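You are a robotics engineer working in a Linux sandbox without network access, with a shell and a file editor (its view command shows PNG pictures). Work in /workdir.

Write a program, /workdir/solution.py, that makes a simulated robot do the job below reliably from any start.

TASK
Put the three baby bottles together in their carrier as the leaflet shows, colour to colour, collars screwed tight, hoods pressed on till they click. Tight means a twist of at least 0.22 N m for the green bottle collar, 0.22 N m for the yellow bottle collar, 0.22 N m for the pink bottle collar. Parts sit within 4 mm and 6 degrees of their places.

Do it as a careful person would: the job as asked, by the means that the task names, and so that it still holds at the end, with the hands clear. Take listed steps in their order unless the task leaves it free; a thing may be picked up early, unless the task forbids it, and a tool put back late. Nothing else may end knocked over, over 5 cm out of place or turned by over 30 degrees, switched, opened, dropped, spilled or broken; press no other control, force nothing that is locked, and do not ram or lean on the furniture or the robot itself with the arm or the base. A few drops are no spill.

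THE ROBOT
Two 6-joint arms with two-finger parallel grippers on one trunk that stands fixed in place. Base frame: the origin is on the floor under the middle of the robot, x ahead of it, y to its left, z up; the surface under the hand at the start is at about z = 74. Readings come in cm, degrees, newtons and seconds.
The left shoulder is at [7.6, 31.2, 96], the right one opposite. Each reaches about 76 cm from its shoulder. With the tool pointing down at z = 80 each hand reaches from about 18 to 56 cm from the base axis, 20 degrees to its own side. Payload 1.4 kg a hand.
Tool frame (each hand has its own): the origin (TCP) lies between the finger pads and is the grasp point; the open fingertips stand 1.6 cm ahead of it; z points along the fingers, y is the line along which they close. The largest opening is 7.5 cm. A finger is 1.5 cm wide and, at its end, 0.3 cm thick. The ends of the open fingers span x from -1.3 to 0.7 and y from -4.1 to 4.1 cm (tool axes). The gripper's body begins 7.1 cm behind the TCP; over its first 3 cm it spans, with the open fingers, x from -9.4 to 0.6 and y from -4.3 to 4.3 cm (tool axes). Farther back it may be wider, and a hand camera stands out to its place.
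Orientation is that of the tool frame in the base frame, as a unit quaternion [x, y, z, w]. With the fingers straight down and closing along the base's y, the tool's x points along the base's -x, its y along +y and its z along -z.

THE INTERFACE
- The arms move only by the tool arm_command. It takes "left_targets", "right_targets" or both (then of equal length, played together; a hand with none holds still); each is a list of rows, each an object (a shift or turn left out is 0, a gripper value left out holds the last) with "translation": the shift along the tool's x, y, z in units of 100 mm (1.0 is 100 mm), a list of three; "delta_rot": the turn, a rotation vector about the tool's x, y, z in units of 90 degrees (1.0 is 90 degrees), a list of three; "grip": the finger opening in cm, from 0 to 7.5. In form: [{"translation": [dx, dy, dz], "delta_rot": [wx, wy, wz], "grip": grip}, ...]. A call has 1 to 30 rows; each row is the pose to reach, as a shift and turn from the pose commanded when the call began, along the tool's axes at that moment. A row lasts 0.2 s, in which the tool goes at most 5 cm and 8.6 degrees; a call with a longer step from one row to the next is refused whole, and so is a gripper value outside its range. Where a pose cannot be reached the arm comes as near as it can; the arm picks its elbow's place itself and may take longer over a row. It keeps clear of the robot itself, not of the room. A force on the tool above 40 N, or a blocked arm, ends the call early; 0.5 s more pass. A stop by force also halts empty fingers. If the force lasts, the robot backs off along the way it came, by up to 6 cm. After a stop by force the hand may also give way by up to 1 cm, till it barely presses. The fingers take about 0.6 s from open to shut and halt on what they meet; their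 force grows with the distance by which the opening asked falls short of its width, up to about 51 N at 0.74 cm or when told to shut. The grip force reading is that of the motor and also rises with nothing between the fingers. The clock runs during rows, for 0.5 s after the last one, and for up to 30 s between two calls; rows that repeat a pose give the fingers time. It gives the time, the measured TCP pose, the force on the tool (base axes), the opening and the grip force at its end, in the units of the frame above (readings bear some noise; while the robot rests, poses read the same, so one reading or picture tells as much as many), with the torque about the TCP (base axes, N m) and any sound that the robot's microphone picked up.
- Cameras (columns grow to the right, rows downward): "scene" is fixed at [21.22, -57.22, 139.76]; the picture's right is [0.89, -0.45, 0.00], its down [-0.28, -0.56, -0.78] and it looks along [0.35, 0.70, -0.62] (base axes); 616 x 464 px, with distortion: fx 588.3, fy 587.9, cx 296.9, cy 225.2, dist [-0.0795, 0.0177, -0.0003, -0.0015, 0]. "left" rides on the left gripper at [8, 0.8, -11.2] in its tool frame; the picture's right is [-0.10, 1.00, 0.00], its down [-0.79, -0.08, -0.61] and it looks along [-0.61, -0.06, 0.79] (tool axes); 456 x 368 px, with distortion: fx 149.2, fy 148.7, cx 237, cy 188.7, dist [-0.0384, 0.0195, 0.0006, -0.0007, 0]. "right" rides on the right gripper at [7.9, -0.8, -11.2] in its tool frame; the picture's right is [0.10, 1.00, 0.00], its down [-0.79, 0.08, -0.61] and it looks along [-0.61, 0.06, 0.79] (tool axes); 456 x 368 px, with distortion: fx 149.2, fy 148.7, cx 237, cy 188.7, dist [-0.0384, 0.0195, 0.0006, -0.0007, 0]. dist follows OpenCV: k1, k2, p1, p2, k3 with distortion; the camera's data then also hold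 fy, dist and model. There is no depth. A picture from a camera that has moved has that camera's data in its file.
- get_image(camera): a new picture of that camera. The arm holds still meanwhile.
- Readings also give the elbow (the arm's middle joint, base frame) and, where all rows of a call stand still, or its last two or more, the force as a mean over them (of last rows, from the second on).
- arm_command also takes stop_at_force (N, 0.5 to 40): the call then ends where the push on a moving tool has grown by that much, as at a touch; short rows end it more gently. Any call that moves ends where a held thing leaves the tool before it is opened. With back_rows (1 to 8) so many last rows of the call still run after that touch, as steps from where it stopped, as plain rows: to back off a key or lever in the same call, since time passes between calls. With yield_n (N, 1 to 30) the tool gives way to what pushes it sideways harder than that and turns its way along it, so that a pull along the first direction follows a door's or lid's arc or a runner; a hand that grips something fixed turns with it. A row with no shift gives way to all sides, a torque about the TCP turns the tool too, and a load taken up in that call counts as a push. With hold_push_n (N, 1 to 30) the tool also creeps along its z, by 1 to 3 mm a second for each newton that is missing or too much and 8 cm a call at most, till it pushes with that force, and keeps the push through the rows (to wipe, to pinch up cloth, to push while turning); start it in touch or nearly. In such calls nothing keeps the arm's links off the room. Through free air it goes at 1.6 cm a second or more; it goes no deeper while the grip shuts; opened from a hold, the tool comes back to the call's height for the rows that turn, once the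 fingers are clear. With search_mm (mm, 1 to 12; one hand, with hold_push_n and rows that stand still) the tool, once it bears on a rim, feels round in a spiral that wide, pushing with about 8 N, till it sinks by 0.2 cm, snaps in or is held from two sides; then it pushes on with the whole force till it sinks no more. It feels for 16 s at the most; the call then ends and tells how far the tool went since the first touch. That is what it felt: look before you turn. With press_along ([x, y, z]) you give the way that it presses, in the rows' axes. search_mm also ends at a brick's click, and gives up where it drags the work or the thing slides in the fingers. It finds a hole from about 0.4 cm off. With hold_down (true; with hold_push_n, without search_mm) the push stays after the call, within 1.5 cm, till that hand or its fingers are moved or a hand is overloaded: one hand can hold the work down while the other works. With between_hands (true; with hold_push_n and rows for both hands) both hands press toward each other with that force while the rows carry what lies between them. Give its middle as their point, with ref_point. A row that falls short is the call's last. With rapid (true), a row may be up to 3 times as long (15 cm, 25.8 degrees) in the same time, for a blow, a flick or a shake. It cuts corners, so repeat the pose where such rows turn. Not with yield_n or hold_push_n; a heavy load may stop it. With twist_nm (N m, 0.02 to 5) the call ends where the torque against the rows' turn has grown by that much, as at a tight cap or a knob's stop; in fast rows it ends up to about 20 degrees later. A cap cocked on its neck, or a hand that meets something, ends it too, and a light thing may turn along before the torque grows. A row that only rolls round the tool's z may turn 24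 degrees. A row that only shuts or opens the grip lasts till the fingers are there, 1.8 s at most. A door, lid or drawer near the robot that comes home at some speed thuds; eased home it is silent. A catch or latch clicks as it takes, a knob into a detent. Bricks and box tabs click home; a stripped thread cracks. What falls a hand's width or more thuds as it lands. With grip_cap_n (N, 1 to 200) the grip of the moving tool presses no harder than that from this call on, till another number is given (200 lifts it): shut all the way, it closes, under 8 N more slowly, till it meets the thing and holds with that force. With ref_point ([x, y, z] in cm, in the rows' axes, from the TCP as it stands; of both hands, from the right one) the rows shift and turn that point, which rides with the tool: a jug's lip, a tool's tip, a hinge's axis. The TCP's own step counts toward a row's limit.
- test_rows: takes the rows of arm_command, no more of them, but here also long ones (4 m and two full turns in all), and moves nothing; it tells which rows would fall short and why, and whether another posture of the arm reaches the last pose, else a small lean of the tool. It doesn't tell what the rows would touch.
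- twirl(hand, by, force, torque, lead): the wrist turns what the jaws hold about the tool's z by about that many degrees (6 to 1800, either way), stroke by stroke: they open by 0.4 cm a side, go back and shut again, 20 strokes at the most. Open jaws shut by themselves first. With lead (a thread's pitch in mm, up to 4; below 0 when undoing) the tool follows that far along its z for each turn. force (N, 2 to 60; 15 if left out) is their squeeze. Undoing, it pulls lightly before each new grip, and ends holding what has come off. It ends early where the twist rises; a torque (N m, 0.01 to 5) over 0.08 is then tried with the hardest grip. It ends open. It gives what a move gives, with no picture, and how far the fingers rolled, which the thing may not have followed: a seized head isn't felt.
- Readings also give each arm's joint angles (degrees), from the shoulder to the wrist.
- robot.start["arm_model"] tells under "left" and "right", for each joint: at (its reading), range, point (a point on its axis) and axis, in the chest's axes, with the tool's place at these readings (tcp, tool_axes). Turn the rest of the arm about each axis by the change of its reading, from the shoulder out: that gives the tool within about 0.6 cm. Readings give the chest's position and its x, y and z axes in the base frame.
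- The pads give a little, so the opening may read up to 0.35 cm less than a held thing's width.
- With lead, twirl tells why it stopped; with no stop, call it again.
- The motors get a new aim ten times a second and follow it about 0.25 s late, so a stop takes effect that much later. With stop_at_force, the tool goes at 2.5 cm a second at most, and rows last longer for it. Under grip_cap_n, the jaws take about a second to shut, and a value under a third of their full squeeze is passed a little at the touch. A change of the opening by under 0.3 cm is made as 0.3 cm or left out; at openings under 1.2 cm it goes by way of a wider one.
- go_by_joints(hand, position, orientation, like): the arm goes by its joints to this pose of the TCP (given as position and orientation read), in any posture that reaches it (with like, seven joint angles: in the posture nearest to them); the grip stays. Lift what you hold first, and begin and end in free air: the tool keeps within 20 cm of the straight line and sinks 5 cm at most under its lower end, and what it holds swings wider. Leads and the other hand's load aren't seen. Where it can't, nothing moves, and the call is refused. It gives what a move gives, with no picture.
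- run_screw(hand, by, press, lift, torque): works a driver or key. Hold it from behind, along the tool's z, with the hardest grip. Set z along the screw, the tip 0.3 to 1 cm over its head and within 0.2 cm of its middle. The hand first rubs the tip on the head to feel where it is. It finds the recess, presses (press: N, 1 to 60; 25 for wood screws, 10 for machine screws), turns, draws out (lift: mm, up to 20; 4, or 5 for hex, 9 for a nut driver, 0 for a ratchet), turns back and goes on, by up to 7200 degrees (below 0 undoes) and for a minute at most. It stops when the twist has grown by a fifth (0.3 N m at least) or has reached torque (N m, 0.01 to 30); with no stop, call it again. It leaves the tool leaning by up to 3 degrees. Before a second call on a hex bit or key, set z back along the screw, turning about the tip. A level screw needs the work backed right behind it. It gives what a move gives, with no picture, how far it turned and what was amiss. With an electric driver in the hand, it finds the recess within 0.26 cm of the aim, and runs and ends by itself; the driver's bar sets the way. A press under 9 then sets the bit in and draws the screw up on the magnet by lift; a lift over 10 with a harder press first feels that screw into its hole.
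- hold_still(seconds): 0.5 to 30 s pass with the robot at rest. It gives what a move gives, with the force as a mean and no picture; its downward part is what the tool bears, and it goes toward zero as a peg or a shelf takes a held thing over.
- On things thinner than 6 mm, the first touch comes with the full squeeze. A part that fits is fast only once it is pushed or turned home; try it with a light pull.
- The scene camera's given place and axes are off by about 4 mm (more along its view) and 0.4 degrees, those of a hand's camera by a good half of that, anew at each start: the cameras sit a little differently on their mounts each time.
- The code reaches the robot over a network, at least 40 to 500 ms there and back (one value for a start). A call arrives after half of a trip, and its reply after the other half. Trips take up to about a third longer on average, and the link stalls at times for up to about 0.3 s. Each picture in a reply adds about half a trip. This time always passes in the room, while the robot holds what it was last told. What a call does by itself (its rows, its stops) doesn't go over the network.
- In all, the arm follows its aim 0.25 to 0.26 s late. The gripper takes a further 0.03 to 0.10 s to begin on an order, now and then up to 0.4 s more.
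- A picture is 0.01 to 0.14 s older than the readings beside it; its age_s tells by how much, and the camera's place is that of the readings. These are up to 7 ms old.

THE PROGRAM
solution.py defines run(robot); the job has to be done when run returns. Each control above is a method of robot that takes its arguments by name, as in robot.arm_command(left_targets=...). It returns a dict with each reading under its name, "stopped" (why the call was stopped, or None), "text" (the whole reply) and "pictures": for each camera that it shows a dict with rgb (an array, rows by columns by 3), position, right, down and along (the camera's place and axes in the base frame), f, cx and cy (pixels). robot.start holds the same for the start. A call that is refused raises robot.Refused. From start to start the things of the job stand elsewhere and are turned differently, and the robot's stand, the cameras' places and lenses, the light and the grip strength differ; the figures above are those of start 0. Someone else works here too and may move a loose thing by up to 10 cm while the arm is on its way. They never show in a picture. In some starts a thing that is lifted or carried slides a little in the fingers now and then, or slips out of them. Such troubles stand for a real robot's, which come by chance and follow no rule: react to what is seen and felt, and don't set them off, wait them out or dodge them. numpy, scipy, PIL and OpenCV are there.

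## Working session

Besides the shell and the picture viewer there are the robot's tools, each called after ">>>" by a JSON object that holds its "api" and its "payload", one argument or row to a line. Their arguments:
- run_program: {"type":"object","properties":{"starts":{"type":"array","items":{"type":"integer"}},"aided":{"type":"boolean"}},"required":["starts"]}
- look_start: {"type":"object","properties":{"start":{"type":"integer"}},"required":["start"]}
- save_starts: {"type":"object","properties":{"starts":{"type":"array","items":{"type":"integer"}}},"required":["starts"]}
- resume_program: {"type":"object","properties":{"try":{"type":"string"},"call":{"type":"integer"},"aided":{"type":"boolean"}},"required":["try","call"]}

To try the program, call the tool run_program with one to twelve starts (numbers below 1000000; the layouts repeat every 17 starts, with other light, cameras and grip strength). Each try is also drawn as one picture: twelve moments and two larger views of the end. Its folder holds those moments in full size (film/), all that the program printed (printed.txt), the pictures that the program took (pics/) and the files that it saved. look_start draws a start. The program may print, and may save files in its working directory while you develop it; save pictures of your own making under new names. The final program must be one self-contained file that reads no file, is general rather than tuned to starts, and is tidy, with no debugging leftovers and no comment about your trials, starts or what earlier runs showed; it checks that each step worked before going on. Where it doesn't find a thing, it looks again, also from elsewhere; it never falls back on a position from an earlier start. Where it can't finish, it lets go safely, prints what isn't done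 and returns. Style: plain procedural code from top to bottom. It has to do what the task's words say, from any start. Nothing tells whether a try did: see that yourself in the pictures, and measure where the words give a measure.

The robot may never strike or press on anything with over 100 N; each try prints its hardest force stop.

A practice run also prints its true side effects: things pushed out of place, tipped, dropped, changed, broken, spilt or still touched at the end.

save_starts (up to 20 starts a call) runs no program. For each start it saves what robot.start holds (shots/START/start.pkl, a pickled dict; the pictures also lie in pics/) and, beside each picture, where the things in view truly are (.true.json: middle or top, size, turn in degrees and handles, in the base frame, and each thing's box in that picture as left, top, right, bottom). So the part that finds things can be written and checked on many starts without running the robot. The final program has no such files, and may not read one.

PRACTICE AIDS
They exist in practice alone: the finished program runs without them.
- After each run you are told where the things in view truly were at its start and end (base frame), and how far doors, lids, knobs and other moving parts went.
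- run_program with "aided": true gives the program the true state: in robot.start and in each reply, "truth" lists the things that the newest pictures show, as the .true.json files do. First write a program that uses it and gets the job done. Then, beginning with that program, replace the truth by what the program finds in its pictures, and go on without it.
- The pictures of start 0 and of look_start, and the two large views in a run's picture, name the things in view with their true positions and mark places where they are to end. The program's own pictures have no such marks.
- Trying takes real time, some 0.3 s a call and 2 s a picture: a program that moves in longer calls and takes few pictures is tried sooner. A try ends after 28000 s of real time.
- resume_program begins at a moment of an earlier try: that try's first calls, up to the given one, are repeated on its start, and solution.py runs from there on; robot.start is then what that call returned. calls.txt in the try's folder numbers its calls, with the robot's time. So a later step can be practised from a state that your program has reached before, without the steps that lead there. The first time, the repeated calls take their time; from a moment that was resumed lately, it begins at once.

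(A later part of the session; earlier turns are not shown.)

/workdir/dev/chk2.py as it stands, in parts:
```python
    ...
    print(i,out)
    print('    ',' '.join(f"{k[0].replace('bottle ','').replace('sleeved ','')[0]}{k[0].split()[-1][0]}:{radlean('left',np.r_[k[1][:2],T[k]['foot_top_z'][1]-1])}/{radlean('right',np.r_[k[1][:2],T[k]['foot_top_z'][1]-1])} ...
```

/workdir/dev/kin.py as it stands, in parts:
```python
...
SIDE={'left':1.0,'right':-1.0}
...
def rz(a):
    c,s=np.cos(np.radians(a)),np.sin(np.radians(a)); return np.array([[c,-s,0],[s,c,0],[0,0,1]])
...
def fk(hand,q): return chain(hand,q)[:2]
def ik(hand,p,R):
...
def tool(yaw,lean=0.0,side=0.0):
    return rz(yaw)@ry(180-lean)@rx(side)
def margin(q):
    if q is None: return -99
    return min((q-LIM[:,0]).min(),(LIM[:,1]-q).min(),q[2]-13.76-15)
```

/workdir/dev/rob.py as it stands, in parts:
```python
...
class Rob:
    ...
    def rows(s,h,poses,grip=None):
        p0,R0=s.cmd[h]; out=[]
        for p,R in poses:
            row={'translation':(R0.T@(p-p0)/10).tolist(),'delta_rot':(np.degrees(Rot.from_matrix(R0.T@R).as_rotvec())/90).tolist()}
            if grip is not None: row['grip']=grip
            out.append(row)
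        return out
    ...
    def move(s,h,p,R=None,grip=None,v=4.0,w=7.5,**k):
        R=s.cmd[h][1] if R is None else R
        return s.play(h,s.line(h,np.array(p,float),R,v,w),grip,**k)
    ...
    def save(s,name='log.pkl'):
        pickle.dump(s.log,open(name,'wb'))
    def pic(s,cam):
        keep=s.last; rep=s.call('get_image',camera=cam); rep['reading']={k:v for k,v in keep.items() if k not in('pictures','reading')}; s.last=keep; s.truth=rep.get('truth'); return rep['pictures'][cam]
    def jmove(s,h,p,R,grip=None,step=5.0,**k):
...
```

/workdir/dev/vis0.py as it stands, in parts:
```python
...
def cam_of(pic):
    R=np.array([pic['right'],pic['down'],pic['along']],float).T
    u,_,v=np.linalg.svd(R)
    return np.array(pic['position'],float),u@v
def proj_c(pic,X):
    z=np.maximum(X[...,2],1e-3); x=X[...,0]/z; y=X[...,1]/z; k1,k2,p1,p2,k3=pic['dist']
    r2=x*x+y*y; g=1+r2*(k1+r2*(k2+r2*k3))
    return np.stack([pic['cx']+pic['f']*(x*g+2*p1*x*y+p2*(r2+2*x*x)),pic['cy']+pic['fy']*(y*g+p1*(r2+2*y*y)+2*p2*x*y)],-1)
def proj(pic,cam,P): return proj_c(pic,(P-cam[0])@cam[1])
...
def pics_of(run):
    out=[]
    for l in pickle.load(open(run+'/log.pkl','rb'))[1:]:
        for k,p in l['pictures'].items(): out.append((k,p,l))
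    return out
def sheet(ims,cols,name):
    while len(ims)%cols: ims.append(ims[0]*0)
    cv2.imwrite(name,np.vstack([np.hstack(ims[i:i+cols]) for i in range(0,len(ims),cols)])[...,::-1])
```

View /workdir/view/a.png

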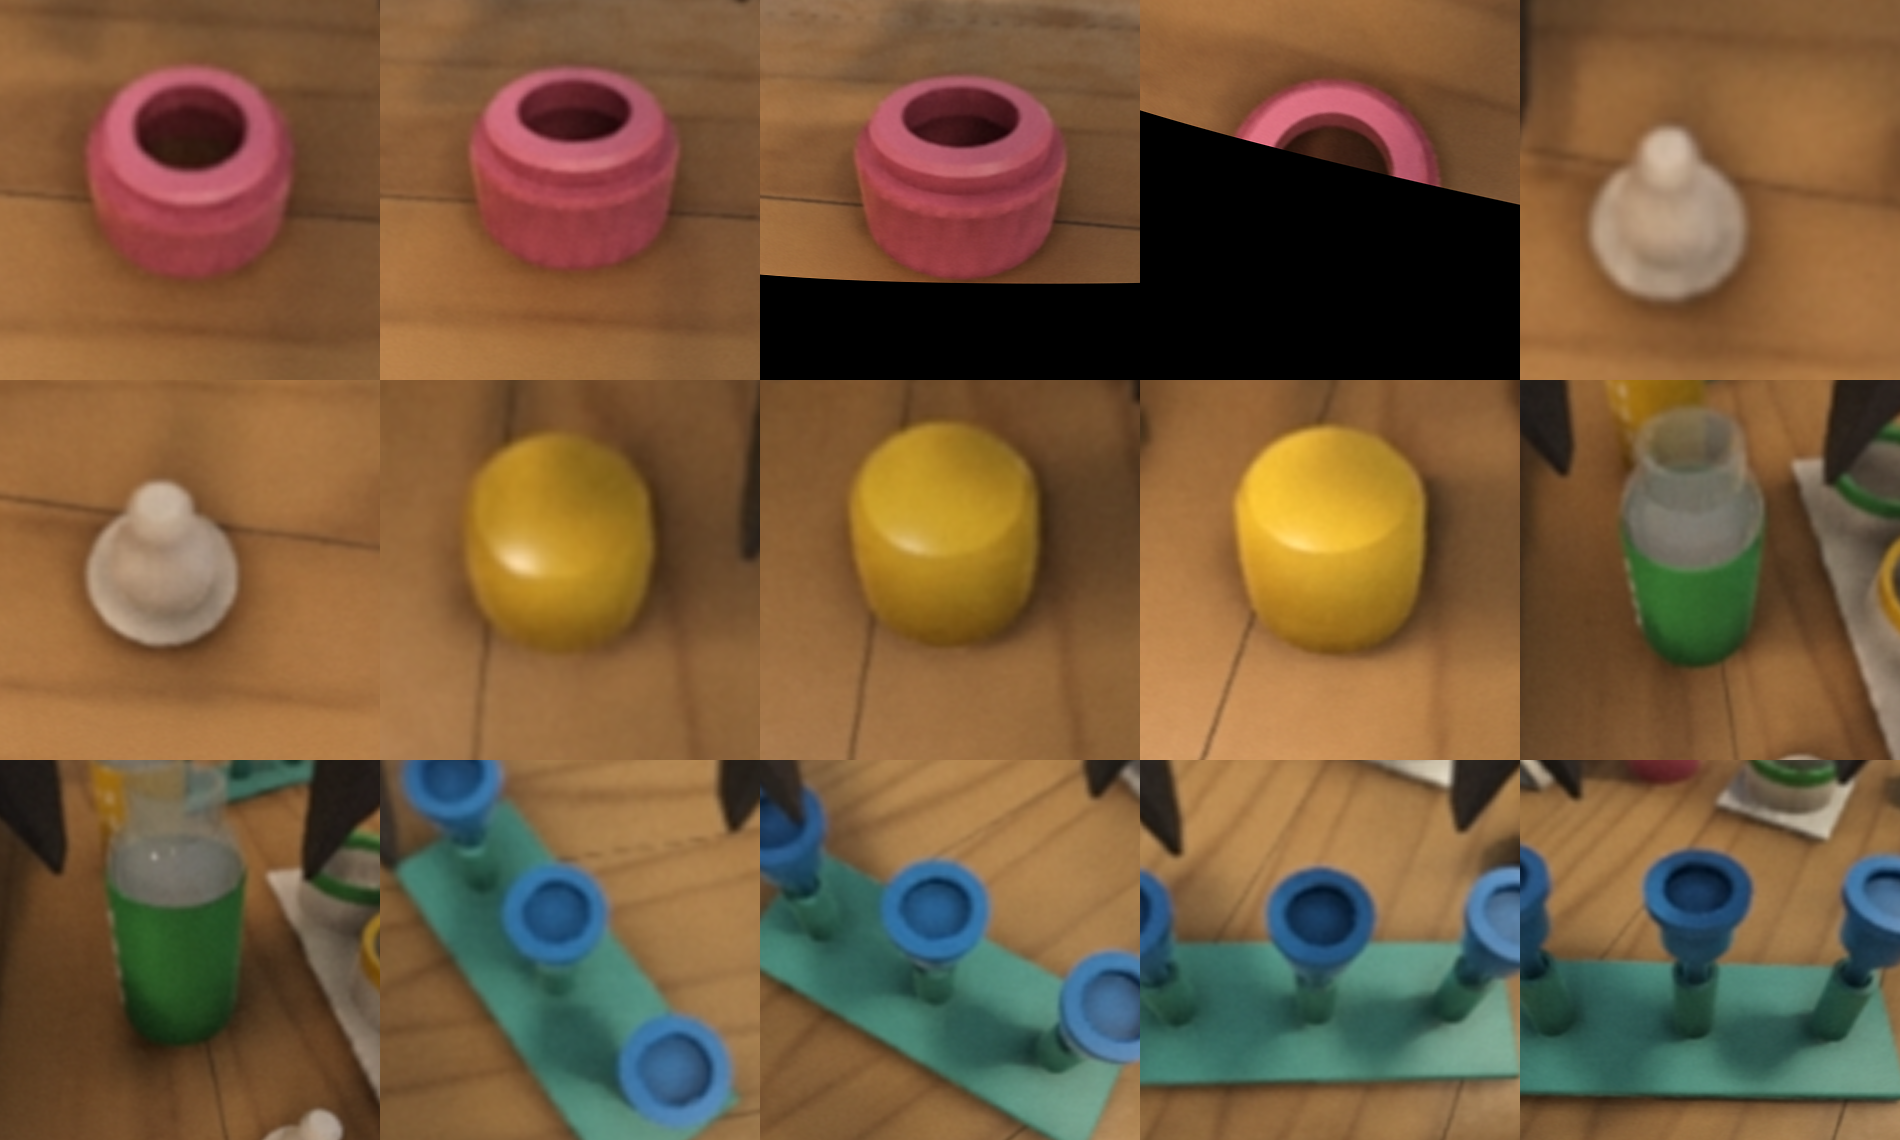

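```bash
cd /workdir; cat > dev/vis1.py <<'E'
import numpy as np, cv2
from vis0 import *
TABLE=74.0
PROF={
 'collar':[(0,0),(2.35,0),(2.35,1.7),(2.05,1.85),(2.05,2.4),(1.85,2.6),(0,2.6)],
 'hood':[(0,0),(2.3,0),(2.3,2.0),(2.15,3.2),(1.85,4.0),(0,4.0)],
 'teat':[(0,0),(1.75,0),(1.75,.3),(1.15,.35),(1.1,1.3),(.55,2.6),(.55,3.8),(.35,4.15),(0,4.2)],
 'vent':[(0,0),(.4,0),(.4,5.5),(1.2,6.5),(1.2,7.7),(1.75,8.7),(1.75,9),(0,9)],
 'bottle':[(0,0),(2.7,0),(2.7,7.2),(0,7.2)],
 'ring':[(0,3.2),(3.3,3.2),(3.3,3.8),(0,3.8)],
}
PROF={k:np.array(v,float) for k,v in PROF.items()}
def unit(v): return v/np.maximum(np.linalg.norm(v,axis=-1,keepdims=True),1e-9)
def frame_for(base,axis,eye):
    d=eye-base; h=d@axis; e=d-h*axis; rho=np.linalg.norm(e)+1e-6; e=e/rho
    return rho,h,np.array([e,np.cross(axis,e),axis])
def outline(prof,base,axis,eye,step):
    rho,h,F=frame_for(base,axis,eye)
    d=np.diff(prof,axis=0); nr,nz=d[:,1],-d[:,0]
    k=(prof[:-1,0]*nr-nz*(h-prof[:-1,1]))/(np.maximum(nr,1e-6)*rho)
    phi=np.arccos(np.clip(k,-1,1)); rows=[]
    for i in range(len(d)):
        if abs(k[i])<1:
            n=max(1,int(round(np.hypot(*d[i])/step))); t=(np.arange(n)+.5)/n
            rows.append(np.c_[prof[i]+t[:,None]*d[i],np.full(n,phi[i]),np.tile(np.r_[unit(d[i]),0],(n,1)),i+t])
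        if i+1<len(d) and phi[i+1]>phi[i]:
            n=int(round((phi[i+1]-phi[i])*prof[i+1,0]/step))
            if n: rows.append(np.c_[np.tile(prof[i+1],(n,1)),phi[i]+(phi[i+1]-phi[i])*(np.arange(n)+.5)/n,np.tile([0,0,1,i+1],(n,1))])
    r,z,f,dr,dz,df,s=np.vstack(rows).T
    X=np.c_[r*np.cos(f),r*np.sin(f),z]; T=np.c_[dr*np.cos(f)-df*np.sin(f),dr*np.sin(f)+df*np.cos(f),dz]
    N=unit(np.cross(X-[rho,0,h],T))
    m=[1,-1,1]
    return base+np.vstack([X,X*m])@F,np.vstack([N,N*m])@F,np.r_[s,s]
def circle(r,z,base,axis,eye,step,lo=0,hi=np.pi):
    rho,h,F=frame_for(base,axis,eye); n=max(2,int(round((hi-lo)*r/step))); f=lo+(hi-lo)*(np.arange(n)+.5)/n; f=np.r_[f,-f]
    X=np.c_[r*np.cos(f),r*np.sin(f),0*f+z]; T=np.c_[-np.sin(f),np.cos(f),0*f]
    N=unit(np.cross(X-[rho,0,h],T))*np.sign(h-z)
    return base+X@F,N@F
def hits(prof,base,axis,eye,X):
    """distance along the rays eye->X to a solid of revolution (inf where missed)"""
    D=unit(X-eye); o=eye-base; oz=o@axis; dz=D@axis; op=o-oz*axis; dp=D-dz[:,None]*axis
    a=np.maximum((dp*dp).sum(1),1e-9); b=dp@op; R=prof[:,0].max(); disc=b*b-a*(op@op-R*R); out=np.full(len(X),np.inf)
    dz=np.where(abs(dz)<1e-6,1e-6,dz); ta,tb=(prof[0,1]-oz)/dz,(prof[-1,1]-oz)/dz; sq=np.sqrt(np.maximum(disc,0))
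    t0=np.maximum(np.maximum((-b-sq)/a,np.minimum(ta,tb)),0); t1=np.minimum((-b+sq)/a,np.maximum(ta,tb)); i=np.flatnonzero((disc>0)&(t1>t0))
    if len(i):
        t=t0[i,None]+(t1-t0)[i,None]*np.linspace(.01,.99,24)
        ins=op@op+2*b[i,None]*t+a[i,None]*t*t<np.interp(oz+dz[i,None]*t,prof[1:-1,1],prof[1:-1,0])**2
        out[i]=np.where(ins,t,np.inf).min(1)
    return out
def chroma(c):
    l=np.log(c+8.0); return np.stack([l[...,0]-l[...,1],l[...,2]-l[...,1]],-1)
def truth_objs(truth):
    out=[]
    for t in truth:
        n=t['name']; c=np.array(t['centre'],float); col=n.split()[0]
        if 'carrier' in n:
            d=rz(t['yaw'])[:,0]
            for k,cc in zip((-1,0,1),('green','yellow','pink')): out.append(dict(kind='ring',col=cc,base=np.r_[(c+k*PITCH*d)[:2],TABLE],axis=np.array([0,0,1.])))
            continue
        kind=n.split()[-1].replace('tube','vent'); col={'vent':'blue','teat':'white'}.get(col,col)
        out.append(dict(kind=kind,col=col,base=np.r_[c[:2],t['foot_top_z'][0]],axis=np.array([0,0,1.]),tilt=t.get('tilt')))
    return out
PITCH=7.8
def all_truth(start):
    import json
    T={}
    for c in ['scene','left','right']:
        for t in json.load(open(f'/workdir/shots/{start%17}/pics/000_{c}.true.json'))['things']: T[(t['name'],tuple(t['centre']))]=t
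    return list(T.values())
def draw(pic,cam,objs,s=3,extra=()):
    im=cv2.resize(pic['rgb'],None,fx=s,fy=s,interpolation=cv2.INTER_CUBIC)
    def dots(X,c):
        X=X[((X-cam[0])@cam[1])[:,2]>1]
        for u,v in (proj(pic,cam,X)+.5)*s-.5:
            if abs(u)<1e4 and abs(v)<1e4: cv2.circle(im,(int(round(u)),int(round(v))),1,c,-1)
    for o in objs:
        X,N,_=outline(PROF[o['kind']],o['base'],o['axis'],cam[0],.3); dots(X,(255,255,255))
    for X,c in extra: dots(X,c)
    return im
E
cat > dev/t.py <<'E'
import sys; sys.path.insert(0,'dev')
from vis1 import *
import collections
# colour statistics from scene pictures
st=collections.defaultdict(list)
for i in range(17):
    s=pickle.load(open(f'shots/{i}/start.pkl','rb')); objs=truth_objs(all_truth(i))
    for cn,p in s['pictures'].items():
        cam=cam_of(p); im=p['rgb'].astype(np.float32); ch=chroma(im)
        w=(ch[...,0]>.12)&(ch[...,0]<.55)&(ch[...,1]<-.25)&(ch[...,1]>-.9)&(im[...,1]>60); wood=np.median(ch[w],0)
        st['wood'+cn[0]].append(np.r_[wood,np.median(im[w][:,1])][None])
        dk=im.max(-1)<70
        st['dark'].append(np.r_[np.median(ch[dk],0)-wood,np.median(im[dk][:,1])/np.median(im[w][:,1])][None])
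        if cn!='scene': continue
        import json
        for t in json.load(open(f'shots/{i}/pics/000_{cn}.true.json'))['things']:
            if 'box' not in t or 'carrier' in t['name']: continue
            l,tp,r,b=t['box']; a=ch[tp+2:b-2,l+2:r-2].reshape(-1,2)-wood; v=im[tp+2:b-2,l+2:r-2].reshape(-1,3).max(1)/np.median(im[w][:,1])
            m=(np.linalg.norm(a,axis=1)>.33)&(v>.7)
            if m.sum()>30: st[t['name']].append(np.c_[a[m],v[m]])
for k in sorted(st):
    a=np.vstack(st[k]); print(k.ljust(24),*[np.round(np.percentile(a[:,j],[5,25,50,75,95]),2) for j in range(3)])
ims=[]
for i in (3,12):
    s=pickle.load(open(f'shots/{i}/start.pkl','rb')); p=s['pictures']['scene']
    ims.append(draw(p,cam_of(p),truth_objs(all_truth(i)))[400:1300,150:1300])
sheet(ims,1,'view/a.png')
E
python3 dev/t.py
```

```text
dark                     [-0.22 -0.2  -0.18 -0.16 -0.15] [0.27 0.31 0.34 0.36 0.4 ] [0.32 0.34 0.36 0.38 0.44]
green bottle collar      [-0.96 -0.84 -0.77 -0.66 -0.46] [-0.36 -0.26 -0.15 -0.09 -0.  ] [0.74 0.84 1.04 1.25 1.41]
green bottle hood        [-0.78 -0.72 -0.68 -0.61 -0.46] [-0.24 -0.16 -0.07 -0.02  0.05] [0.76 0.97 1.19 1.4  1.55]
green sleeved bottle     [-0.91 -0.7  -0.29 -0.25 -0.21] [-0.32 -0.17  0.27  0.32  0.38] [0.75 0.9  1.03 1.14 1.28]
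pink bottle collar       [0.13 0.21 0.3  0.43 0.53] [0.37 0.48 0.53 0.57 0.61] [0.82 1.08 1.38 1.65 1.91]
pink bottle hood         [0.04 0.12 0.18 0.3  0.39] [0.36 0.46 0.51 0.54 0.57] [0.99 1.32 1.59 1.77 1.97]
pink sleeved bottle      [-0.24 -0.17  0.02  0.41  0.49] [0.31 0.35 0.4  0.52 0.61] [0.87 1.09 1.21 1.32 1.49]
teat                     [-0.22 -0.21 -0.19 -0.18 -0.16] [0.29 0.31 0.32 0.34 0.37] [1.17 1.36 1.5  1.65 1.84]
vent tube                [-1.14 -1.   -0.91 -0.79 -0.51] [0.52 0.7  0.76 0.82 0.89] [0.82 1.02 1.2  1.38 1.56]
woodl                    [0.21 0.23 0.27 0.28 0.29] [-0.46 -0.41 -0.38 -0.35 -0.32] [ 99.4 108.  114.  128.  139.2]
woodr                    [0.2  0.22 0.25 0.26 0.3 ] [-0.45 -0.4  -0.37 -0.35 -0.33] [115.8 121.  127.  138.  156.4]
woods                    [0.18 0.22 0.27 0.28 0.3 ] [-0.46 -0.41 -0.39 -0.37 -0.31] [ 98.6 110.  121.  133.  143.4]
yellow bottle collar     [-0.11 -0.07 -0.    0.06  0.14] [-1.59 -1.06 -0.76 -0.56 -0.39] [0.82 1.08 1.35 1.67 1.89]
yellow bottle hood       [-0.14 -0.11 -0.08  0.    0.07] [-0.86 -0.75 -0.65 -0.53 -0.37] [1.02 1.32 1.57 1.73 2.05]
yellow sleeved bottle    [-0.24 -0.21 -0.02  0.03  0.1 ] [-1.11 -0.98 -0.57  0.31  0.35] [0.93 1.14 1.24 1.38 1.6 ]
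```

View /workdir/view/a.png

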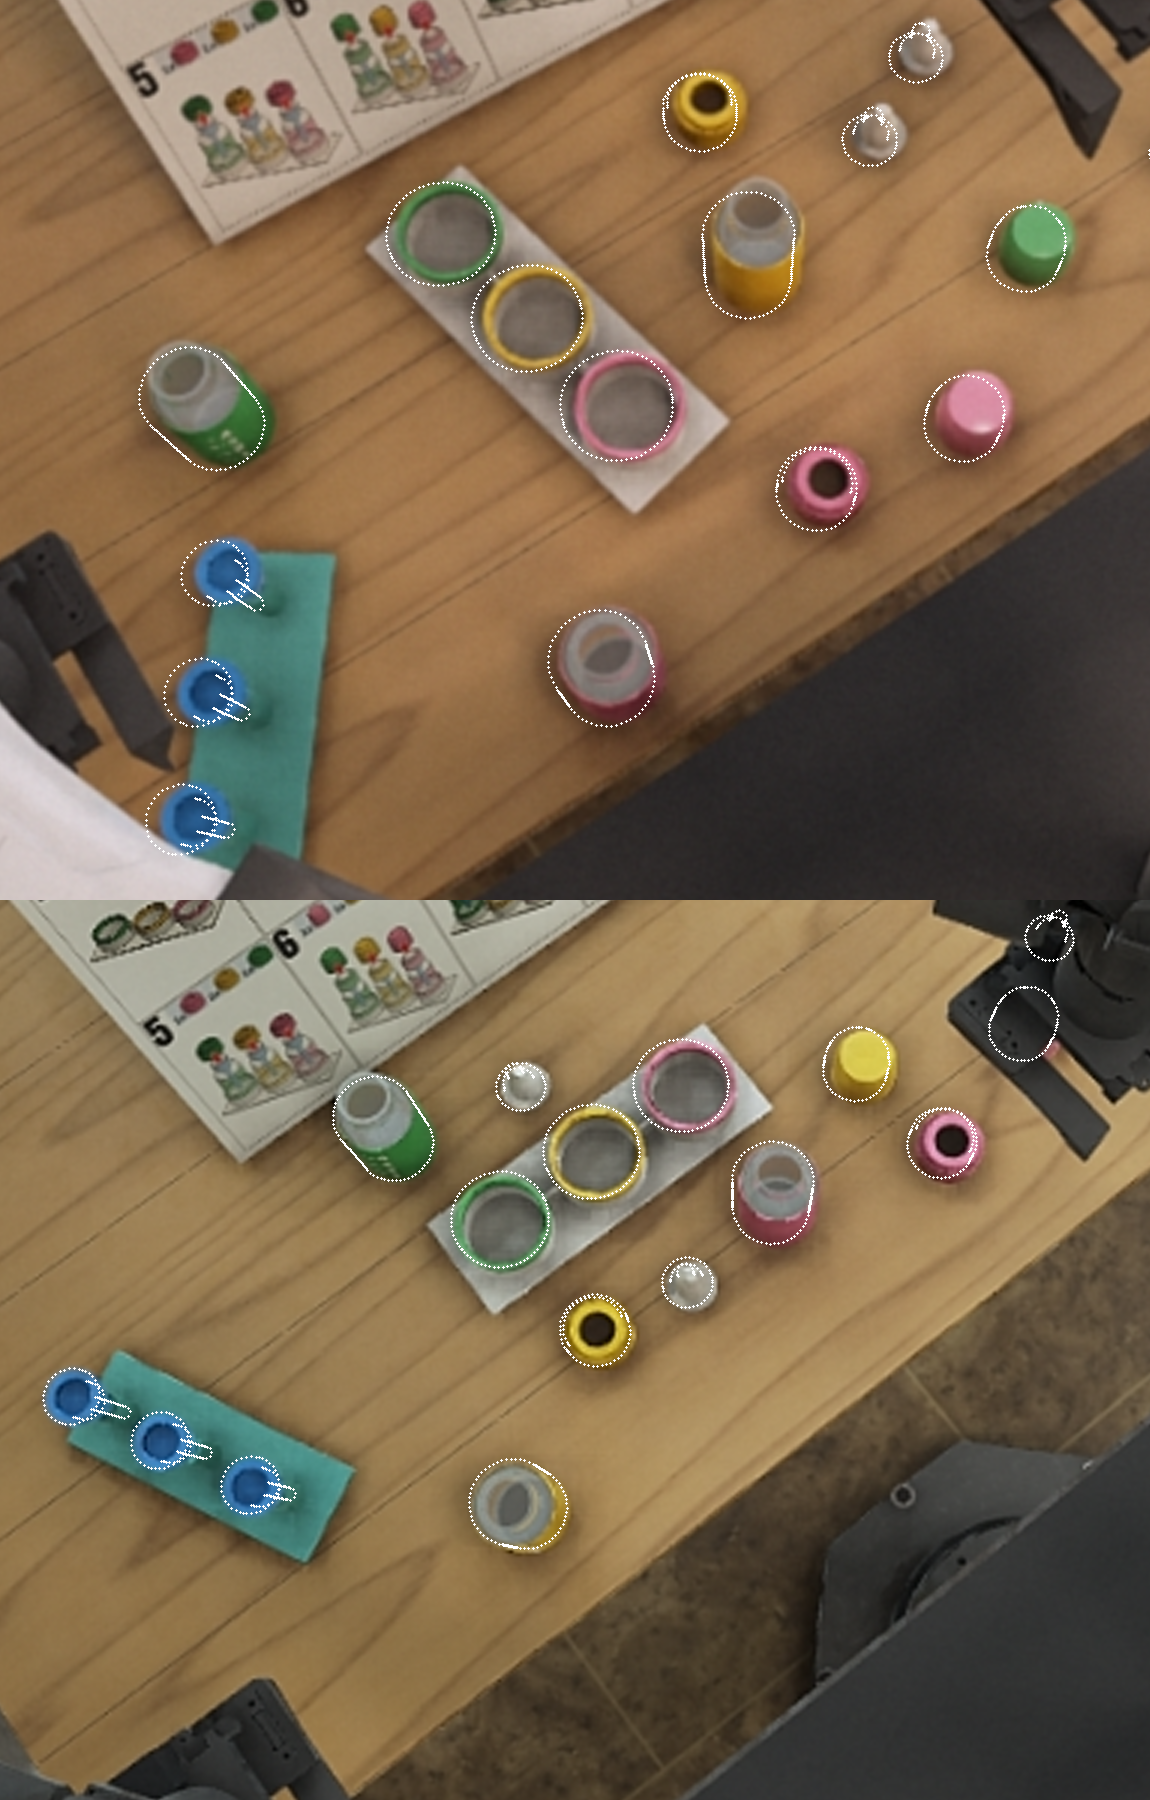

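```bash
cd /workdir; cat >> dev/vis1.py <<'E'
def ramp(x,a,b): return np.clip((x-a)/(b-a),0,1)
def classify(pic):
    im=pic['rgb'].astype(np.float32); sm=cv2.GaussianBlur(im,(0,0),.6); ch=chroma(sm)
    w=(ch[...,0]>.1)&(ch[...,0]<.55)&(ch[...,1]<-.22)&(ch[...,1]>-.7)&(sm[...,1]>60)
    a,b=np.moveaxis(ch-np.median(ch[w],0),-1,0); v=sm.max(-1)/np.median(sm[w][:,1]); lit=ramp(v,.2,.35)
    M={'green':ramp(-a,.28,.5)*ramp(b+.35*a,-.05,-.2)*lit,
       'pink':ramp(b+.5*a,.28,.45)*ramp(a,-.14,0)*ramp(b,.12,.3)*lit,
       'yellow':ramp(-b-.6*a,.15,.42)*ramp(a,-.42,-.3)*ramp(v,.3,.5),
       'blue':ramp(-a,.35,.55)*ramp(b+.2*a,.25,.42)*lit,
       'white':ramp(b-a,.15,.34)*ramp(np.hypot(a+.16,b-.29),.36,.24)*ramp(v,.62,.85),
       'dark':ramp(v,.72,.58)*ramp(np.hypot(a+.18,b-.33),.3,.2)}
    pic['im']=im; pic['maps']={k:m.astype(np.float32) for k,m in M.items()}
    return pic
RING_IN=2.85; HOLE=1.2
def contour(o,eye,step):
    k=o['kind']; P=PROF[k]; b,a=o['base'],o['axis']
    X,N,s=outline(P,b,a,eye,step)
    keep=np.isinf(hits(P,b,a,eye,X+.08*N))
    if k=='bottle': keep&=s<2
    if k=='vent': keep&=s>2.2
    X,N,s=X[keep],N[keep],s[keep]; ex=[]
    rho,h,_=frame_for(b,a,eye)
    if k=='bottle' and rho>3.5:
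        x,n=circle(P[2,0],P[2,1],b,a,eye,step,0,.85*np.arccos(P[2,0]/rho)); ex.append((x,-n,20))
    if k=='collar' and h>P[-1,1]+.25*rho:
        x,n=circle(HOLE,P[-1,1],b,a,eye,step,0,1.5); ex.append((x,-n,20))
    if k=='ring':
        x,n=circle(RING_IN,P[-1,1],b,a,eye,step,0,1.3); ex.append((x,-n,20))
        if h>.5*rho: x,n=circle(RING_IN,P[0,1],b,a,eye,step,1.9,np.pi); ex.append((x,-n,21))
    for x,n,t in ex: X=np.vstack([X,x]); N=np.vstack([N,n]); s=np.r_[s,np.full(len(x),t)]
    return X,N,s
GLASS=np.array([(0,0),(2.7,0),(2.7,8),(1.8,9.5),(1.8,11.2),(0,11.2)])
def visible(pic,cam,o,objs,step=None):
    eye=cam[0]; dist=np.linalg.norm(o['base']-eye)
    X,N,s=contour(o,eye,step or max(.2,2*dist/pic['f']))
    C=(X-eye)@cam[1]; uv=proj_c(pic,C); H,W=pic['rgb'].shape[:2]
    ok=(C[:,2]>.45*np.linalg.norm(C,axis=1))&(uv[:,0]>4)&(uv[:,0]<W-5)&(uv[:,1]>4)&(uv[:,1]<H-5)
    X,N,s=X[ok],N[ok],s[ok]; ok=np.ones(len(X),bool); d=np.linalg.norm(X-eye,axis=1)
    if len(X):
      for p in objs:
        if p is o or p['kind']=='ring': continue
        t=hits((GLASS if p['kind']=='bottle' else PROF[p['kind']])*[1.08,1],p['base'],p['axis'],eye,X)
        ok&=(t>d) if p['col']!=o['col'] else np.isinf(t)
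    return X[ok],N[ok],s[ok]
def sample(img,uv):
    uv=uv.astype(np.float32); return cv2.remap(img,uv[...,0],uv[...,1],cv2.INTER_LINEAR,borderMode=cv2.BORDER_REPLICATE)
def measure(pic,cam,col,X,N,reach):
    """offset (cm, along N) of the seen edge, its weight, cm per pixel"""
    uv=proj(pic,cam,X); du=(proj(pic,cam,X+.02*N)-uv)/.02; scale=1/np.linalg.norm(du,axis=1); du=du*scale[:,None]
    t=np.arange(-reach-2,reach+2.01,.5); S=sample(pic['maps'][col],uv[:,None]+t[None,:,None]*du[:,None])
    c=np.cumsum(S,1); step=((c[:,3:-5]-np.c_[np.zeros(len(c)),c[:,:-9]])-(c[:,8:]-c[:,4:-4]))/4; t=t[4:-4]
    i=np.argmax(step*(1-.4*(t/reach)**2),1); q=step[np.arange(len(i)),i]; t0=t[i]
    g=np.arange(-2.25,2.3,.5)
    for _ in range(2):
        Cc=sample(pic['im'],uv[:,None]+(t0[:,None]+g)[...,None]*du[:,None]); F=Cc[:,:2].mean(1); B=Cc[:,-2:].mean(1); d=F-B
        d=d-.7*unit(F+B)*(d*unit(F+B)).sum(1,keepdims=True)
        al=((Cc[:,2:-2]-B[:,None])*d[:,None]).sum(2)/np.maximum(((F-B)*d).sum(1),1)[:,None]
        t0=t0+np.clip((np.clip(al,-.15,1.15).sum(1)-3)*.5,-1,1)
    dark=sample(pic['maps']['dark'],uv[:,None]+(t0[:,None]+np.array([2.,3.]))[...,None]*du[:,None]).max(1)
    w=ramp(q,.25,.55)*ramp(np.linalg.norm(d,axis=1),4,14)*(dark<.5)
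    return t0*scale,w,scale
def fit_cam(pic,objs,cam=None,ranges=(14,10,6,4,3,2,2),prior=(1.0,5.0)):
    cam0=cam_of(pic); cam=cam or cam0
    for reach in ranges:
        rows=[]
        for j,o in enumerate(objs):
            X,N,s=visible(pic,cam,o,objs)
            if len(X)<4: continue
            d,w,sc=measure(pic,cam,o['col'],X,N,reach); rows.append((X,N,d,w,sc,s,np.full(len(X),j)))
        X,N,d,w,sc,s,J=[np.concatenate(z) for z in zip(*rows)]
        A=-np.c_[N,np.cross(X-cam[0],N)]/sc[:,None]; r=d/sc
        P=np.diag([prior[0]**-2]*3+[np.radians(prior[1])**-2]*3); x0=np.r_[cam[0]-cam0[0],Rot.from_matrix(cam[1]@cam0[1].T).as_rotvec()]; x=np.zeros(6)
        for it in range(6):
            e=r-A@x; ww=w/(1+(e/max(.5,reach/(3+it)))**2); H=A.T@(A*ww[:,None])+P; x=np.linalg.solve(H,A.T@(ww*r)-P@x0)
        cam=(cam[0]+x[:3],Rot.from_rotvec(x[3:]).as_matrix()@cam[1])
    e=r-A@x
    return cam,dict(X=X,N=N,e=e,w=w,sc=sc,s=s,J=J,d=d,cov=np.linalg.inv(H))
E
cat > dev/t.py <<'E'
import sys,time; sys.path.insert(0,'dev')
from vis1 import *
np.set_printoptions(precision=2,suppress=True,linewidth=170)
objs=truth_objs(all_truth(4)); ims=[]
for run in ['runs/003_start4','runs/006_start4']:
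  for k,p,l in pics_of(run):
    t=time.time(); classify(p); c0=cam_of(p); cam,I=fit_cam(p,objs)
    g=I['w']>.5
    print(k,c0[0],'dp',cam[0]-c0[0],'dr',np.degrees(Rot.from_matrix(cam[1]@c0[1].T).as_rotvec()),'n',g.sum(),len(g),'mad',np.median(abs(I['e'][g])).round(2),round(time.time()-t,2))
    ims.append(draw(p,cam,[],2,[(I['X'][g],(255,255,255)),(I['X'][~g],(255,0,0))])[:736,:912])
sheet([ims[i] for i in (2,4,17,19)],2,'view/a.png')
E
python3 dev/t.py
```

```text
scene [  0.19 -32.01 212.46] dp [0.53 0.1  0.2 ] dr [ 0.22 -0.07  0.04] n 698 802 mad 0.38 0.25
left [ 27.09  26.15 108.05] dp [1.   0.19 0.23] dr [ 1.17  2.56 -2.01] n 542 596 mad 0.39 0.19
left [ 30.5   11.79 108.08] dp [ 1.04  0.38 -0.07] dr [ 2.01  1.31 -2.35] n 617 692 mad 0.46 0.21
left [ 31.29  15.49 103.48] dp [1.37 0.19 0.  ] dr [ 1.91  2.85 -0.68] n 598 723 mad 0.4 0.23
left [ 30.57   8.   103.  ] dp [ 0.77  0.28 -0.33] dr [ 2.63  2.55 -2.82] n 658 685 mad 0.42 0.19
left [ 37.11  19.18 103.04] dp [ 1.08  0.01 -0.47] dr [ 1.82  2.41 -1.08] n 548 754 mad 0.48 0.19
left [34.52 11.68 99.96] dp [ 1.29  0.46 -0.06] dr [ 2.65  3.06 -2.51] n 426 504 mad 0.58 0.16
left [38.37 12.36 96.57] dp [ 0.62  0.48 -0.25] dr [ 3.33  3.6  -1.14] n 260 278 mad 0.44 0.14
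left [ 32.81   5.64 101.01] dp [ 1.4  -0.14 -0.28] dr [ 1.78  0.38 -1.83] n 534 660 mad 0.52 0.19
right [ 49.17 -31.84  90.94] dp [-0.47  0.12 -0.9 ] dr [-0.34  4.42  0.61] n 100 100 mad 0.16 0.1
right [ 46.78 -31.68  86.99] dp [0.43 0.02 0.22] dr [-0.18  4.22 -0.08] n 104 110 mad 0.15 0.1
right [ 46.87 -31.69  82.93] dp [-0.04  0.05 -0.11] dr [-0.26  3.26  0.22] n 98 116 mad 0.17 0.09
right [ 49.05 -31.78  81.09] dp [-0.05  0.16 -0.08] dr [-0.41  3.38  0.52] n 93 112 mad 0.17 0.09
right [ 53.9  -31.68  86.04] dp [ 0.39  0.35 -0.58] dr [-1.76  1.85  0.23] n 58 58 mad 0.18 0.09
right [32.31 -9.29 91.25] dp [ 0.62 -0.4   0.49] dr [-1.9   1.2   0.62] n 453 582 mad 0.5 0.17
right [34.97 -8.92 88.11] dp [0.34 0.09 0.41] dr [-2.39  3.31 -0.17] n 296 353 mad 0.48 0.14
right [ 30.29 -16.66  92.04] dp [0.6  0.3  0.56] dr [-4.05  1.29 -0.62] n 396 826 mad 0.4 0.21
right [ 30.53 -17.01  89.14] dp [ 0.57 -0.03  0.47] dr [-4.53  1.61 -0.13] n 451 782 mad 0.53 0.2
right [ 31.76 -16.7   87.17] dp [ 0.34 -0.08  0.42] dr [-4.47  1.2  -0.66] n 492 794 mad 0.61 0.21
right [25.54  0.98 95.05] dp [ 0.47 -0.25  0.36] dr [-2.94 -0.15  0.12] n 469 582 mad 0.44 0.17
right [25.14 -1.42 91.05] dp [ 0.2  -0.88  0.25] dr [-4.26  0.12 -0.19] n 491 594 mad 0.63 0.17
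left [ 21.83  45.62 108.35] dp [ 0.82 -0.34  0.44] dr [-0.69  2.45 -1.2 ] n 423 478 mad 0.52 0.19
left [ 27.53  40.82 103.21] dp [ 0.84 -0.11  0.47] dr [-0.17  2.82 -2.3 ] n 473 537 mad 0.5 0.19
left [28.87 44.33 99.2 ] dp [ 0.6  -0.45  0.32] dr [ 0.19  2.77 -0.51] n 531 662 mad 0.56 0.22
left [31.82 47.95 98.09] dp [ 0.72 -0.69 -0.04] dr [-0.02  2.45 -0.92] n 352 636 mad 0.48 0.21
left [30.54 49.87 94.23] dp [ 0.63 -0.71  0.06] dr [ 0.33  2.82 -1.19] n 404 624 mad 0.55 0.21
scene [  0.19 -32.01 212.46] dp [0.56 0.44 0.15] dr [ 0.08 -0.07  0.06] n 556 800 mad 0.43 0.23
```

View /workdir/view/a.png

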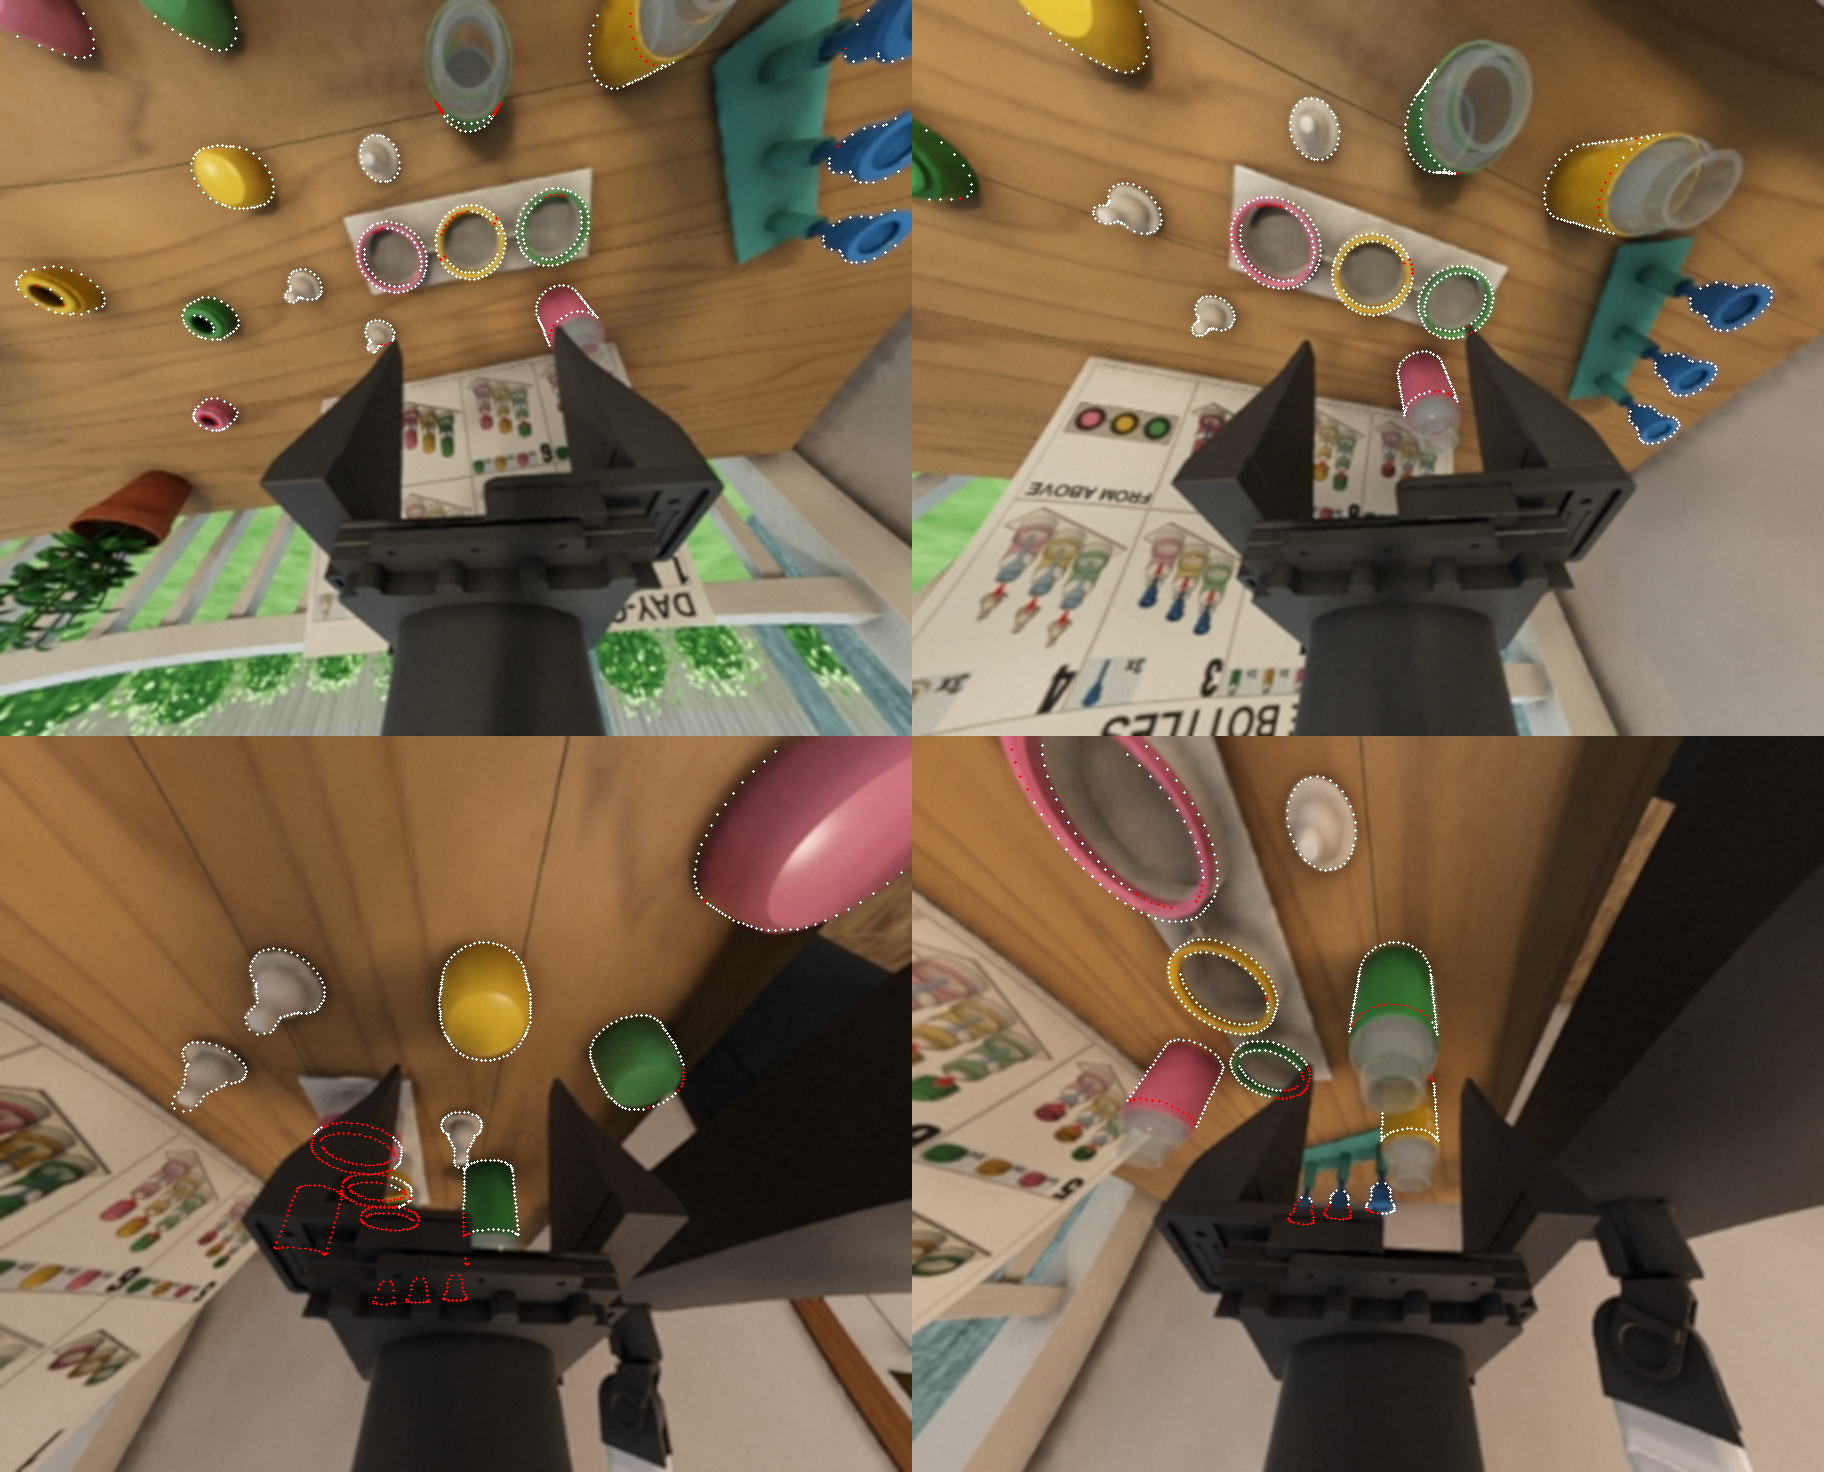

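```bash
cd /workdir; cat > dev/prof.py <<'E'
import sys,time; sys.path.insert(0,'dev')
import vis1
from vis1 import *
np.set_printoptions(precision=2,suppress=True,linewidth=200)
PROF['bottle']=np.array([(0,0),(2.55,0),(2.7,.3),(2.7,8.0),(0,8.0)])
objs=truth_objs(all_truth(4))
P=[classify(p) for run in ['runs/003_start4','runs/006_start4'] for k,p,l in pics_of(run) if k!='scene']
cams=[None]*len(P)
for it in range(7):
    rows={k:[] for k in PROF}; mad=[]; orow=[[] for o in objs]
    for i,p in enumerate(P):
        cams[i],I=fit_cam(p,objs,cams[i],*([] if it==0 else [(4,3,2)])); g=I['w']>.5; mad.append(np.median(abs(I['e'][g])))
        for j,o in enumerate(objs):
            m=g&(I['J']==j)
            if not m.any(): continue
            X,N,s,e,sc=[I[k][m] for k in('X','N','s','e','sc')]; er=X-o['base']; er[:,2]=0; nr=(unit(er)*N).sum(1); nz=N[:,2]
            n=len(PROF[o['kind']]); A=np.zeros((len(X),2*n+3))
            for r in range(len(X)):
                if s[r]>=20:
                    if o['kind']=='bottle': A[r,2*(n-2)]=nr[r];A[r,2*(n-2)+1]=nz[r]
                    else:
                        A[r,2*n]=nr[r]; A[r,2*(n-2)+1 if s[r]==20 else 3]=nz[r]
                else:
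                    a=int(s[r]);t=s[r]-a
                    for v,wt in((a,1-t),(a+1,t)): A[r,2*v]+=wt*nr[r];A[r,2*v+1]+=wt*nz[r]
            A/=sc[:,None]; A[:,-1]=1; rows[o['kind']].append((A,e)); orow[j].append((N[:,:2]/sc[:,None],e))
    print('mad',np.mean(mad))
    for j,o in enumerate(objs):
        A,e=map(np.concatenate,zip(*orow[j])); w=1/(1+(e/.6)**2); o.setdefault('b0',o['base'].copy())
        o['base'][:2]+=.7*np.linalg.solve(A.T@(A*w[:,None])+np.eye(2)*1e3,A.T@(w*e)-1e3*(o['base']-o['b0'])[:2])
    for k in PROF:
        A,e=map(np.concatenate,zip(*rows[k])); n=len(PROF[k]); lam=np.full(2*n+3,400.); lam[-1]=1e9
        if k!='ring': lam[[3,]]=1e7
        if k not in('bottle',): lam[2*(n-2)+1]=1e7
        x=np.zeros(2*n+3)
        for _ in range(4):
            w=1/(1+((e-A@x)/.6)**2); x=np.linalg.solve(A.T@(A*w[:,None])+np.diag(lam),A.T@(w*e))
        PROF[k][1:-1]+=x[2:2*n-2].reshape(-1,2); PROF[k][0,1]=PROF[k][1,1]; PROF[k][-1,1]=PROF[k][-2,1]
        if k=='ring': vis1.RING_IN+=x[2*n]
        if k=='collar': vis1.HOLE+=x[2*n]
        if it==6: print(k,PROF[k].round(2).tolist(),'rms',np.sqrt(np.average(e**2,weights=w)).round(2))
print(vis1.RING_IN,vis1.HOLE)
for o in objs: print(o['kind'],o['col'],(o['base']-o['b0'])[:2],end='; ')
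E
sed -i "s/if k=='bottle': keep&=s<2/if k=='bottle': keep\&=s<len(P)-2/; s/circle(P\[2,0\],P\[2,1\],b,a,eye,step,0,.85\*np.arccos(P\[2,0\]\/rho))/circle(P[-2,0],P[-2,1],b,a,eye,step,0,.85*np.arccos(P[-2,0]\/rho))/" dev/vis1.py; python3 dev/prof.py
```

```text
mad 0.41312840802468576
mad 0.31645387464783653
mad 0.2689800865267258
mad 0.2563112657986476
mad 0.24093073240975219
mad 0.23437724701841364
mad 0.2314087038016719
collar [[0.0, -0.0], [2.34, -0.0], [2.31, 1.9], [2.07, 1.85], [2.29, 1.95], [1.8, 2.6], [0.0, 2.6]] rms 0.32
hood [[0.0, -0.0], [2.27, -0.0], [2.26, 1.91], [2.11, 3.33], [1.61, 4.0], [0.0, 4.0]] rms 0.3
teat [[0.0, 0.0], [1.23, 0.0], [1.75, 0.58], [1.18, 0.34], [1.72, 0.7], [0.64, 2.72], [0.58, 3.85], [0.4, 4.15], [0.0, 4.15]] rms 0.51
vent [[0.0, 0.0], [0.4, 0.0], [0.53, 5.41], [1.21, 6.51], [1.31, 7.69], [1.72, 8.63], [1.74, 9.0], [0.0, 9.0]] rms 0.28
bottle [[0.0, 0.0], [2.27, 0.0], [2.67, 0.38], [2.67, 8.01], [0.0, 8.01]] rms 0.31
ring [[0.0, 2.79], [3.19, 2.79], [3.26, 3.8], [0.0, 3.8]] rms 0.39
2.8528368028592874 1.1960777987237825
ring green [0.01 0.15]; ring yellow [0.03 0.02]; ring pink [ 0.01 -0.15]; bottle green [-0.01  0.02]; vent blue [ 0.01 -0.04]; teat white [0.04 0.04]; bottle yellow [ 0.   -0.05]; vent blue [-0.04  0.  ]; teat white [-0.02  0.04]; bottle pink [0.02 0.02]; vent blue [-0.    0.02]; teat white [-0.03  0.  ]; collar green [-0.02  0.02]; hood green [-0.01  0.02]; collar yellow [-0.01 -0.02]; hood yellow [0.   0.02]; collar pink [-0.  0.]; hood pink [-0.02 -0.01]; 
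```

```bash
cd /workdir; python3 - <<'E'
s=open('dev/vis1.py').read()
a=s.index("PROF={\n"); b=s.index("PROF={k:np")
s=s[:a]+"""PROF={
 'collar':[(0,0),(2.34,0),(2.33,1.85),(2.08,1.95),(2.05,2.35),(1.8,2.6),(0,2.6)],
 'hood':[(0,0),(2.27,0),(2.26,1.95),(2.11,3.3),(1.65,4.0),(0,4.0)],
 'teat':[(0,0),(1.72,0),(1.74,.5),(1.2,.6),(1.15,1.6),(.62,2.7),(.58,3.85),(.38,4.15),(0,4.15)],
 'vent':[(0,0),(.4,0),(.5,5.4),(1.21,6.5),(1.3,7.7),(1.72,8.6),(1.74,9),(0,9)],
 'bottle':[(0,0),(2.3,0),(2.68,.4),(2.68,8.0),(0,8.0)],
 'ring':[(0,2.8),(3.22,2.8),(3.26,3.8),(0,3.8)],
}
"""+s[b:]
s=s.replace('PITCH=7.8','PITCH=8.0')
open('dev/vis1.py','w').write(s)
E
cat > solution.py <<'E'
import sys, os
sys.path.insert(0,'/workdir/dev')
import numpy as np
from rob import *
def run(robot):
    r=Rob(robot)
    try: main(r)
    finally: r.save()
def main(r):
    rng=np.random.default_rng(2)
    r.jmove('right',[25,-45,97],tool(-30))
    for h,box in (('left',[(30,46),(0,36),(90,96)]),('right',[(28,46),(-30,8),(89,95)])):
        r.move(h,[30,25*SIDE[h],96],tool(0))
        for i in range(16):
            while True:
                p=np.array([rng.uniform(*b) for b in box]); az=np.degrees(np.arctan2(p[1]-30*SIDE[h],p[0]-6))
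                R=tool(az+rng.uniform(-60,60),rng.choice([0,0,rng.uniform(0,25)]))
                if margin(ik(h,p,R))>5 and (p+R@[8,0,-11.2])[2]>95: break
            r.jmove(h,p,R); r.pic(h)
            if i%2:
                q=ik(h,p,R)
                for k in range(2):
                    q=q+rng.choice([-1,1],6)*[1.5,1,1,2,3,4]; r.jmove(h,*fk(h,q)); r.pic(h)
        r.jmove(h,[25,45*SIDE[h],97],tool(30*SIDE[h]))
    r.pic('scene')
E
```

```text
(no output)
```

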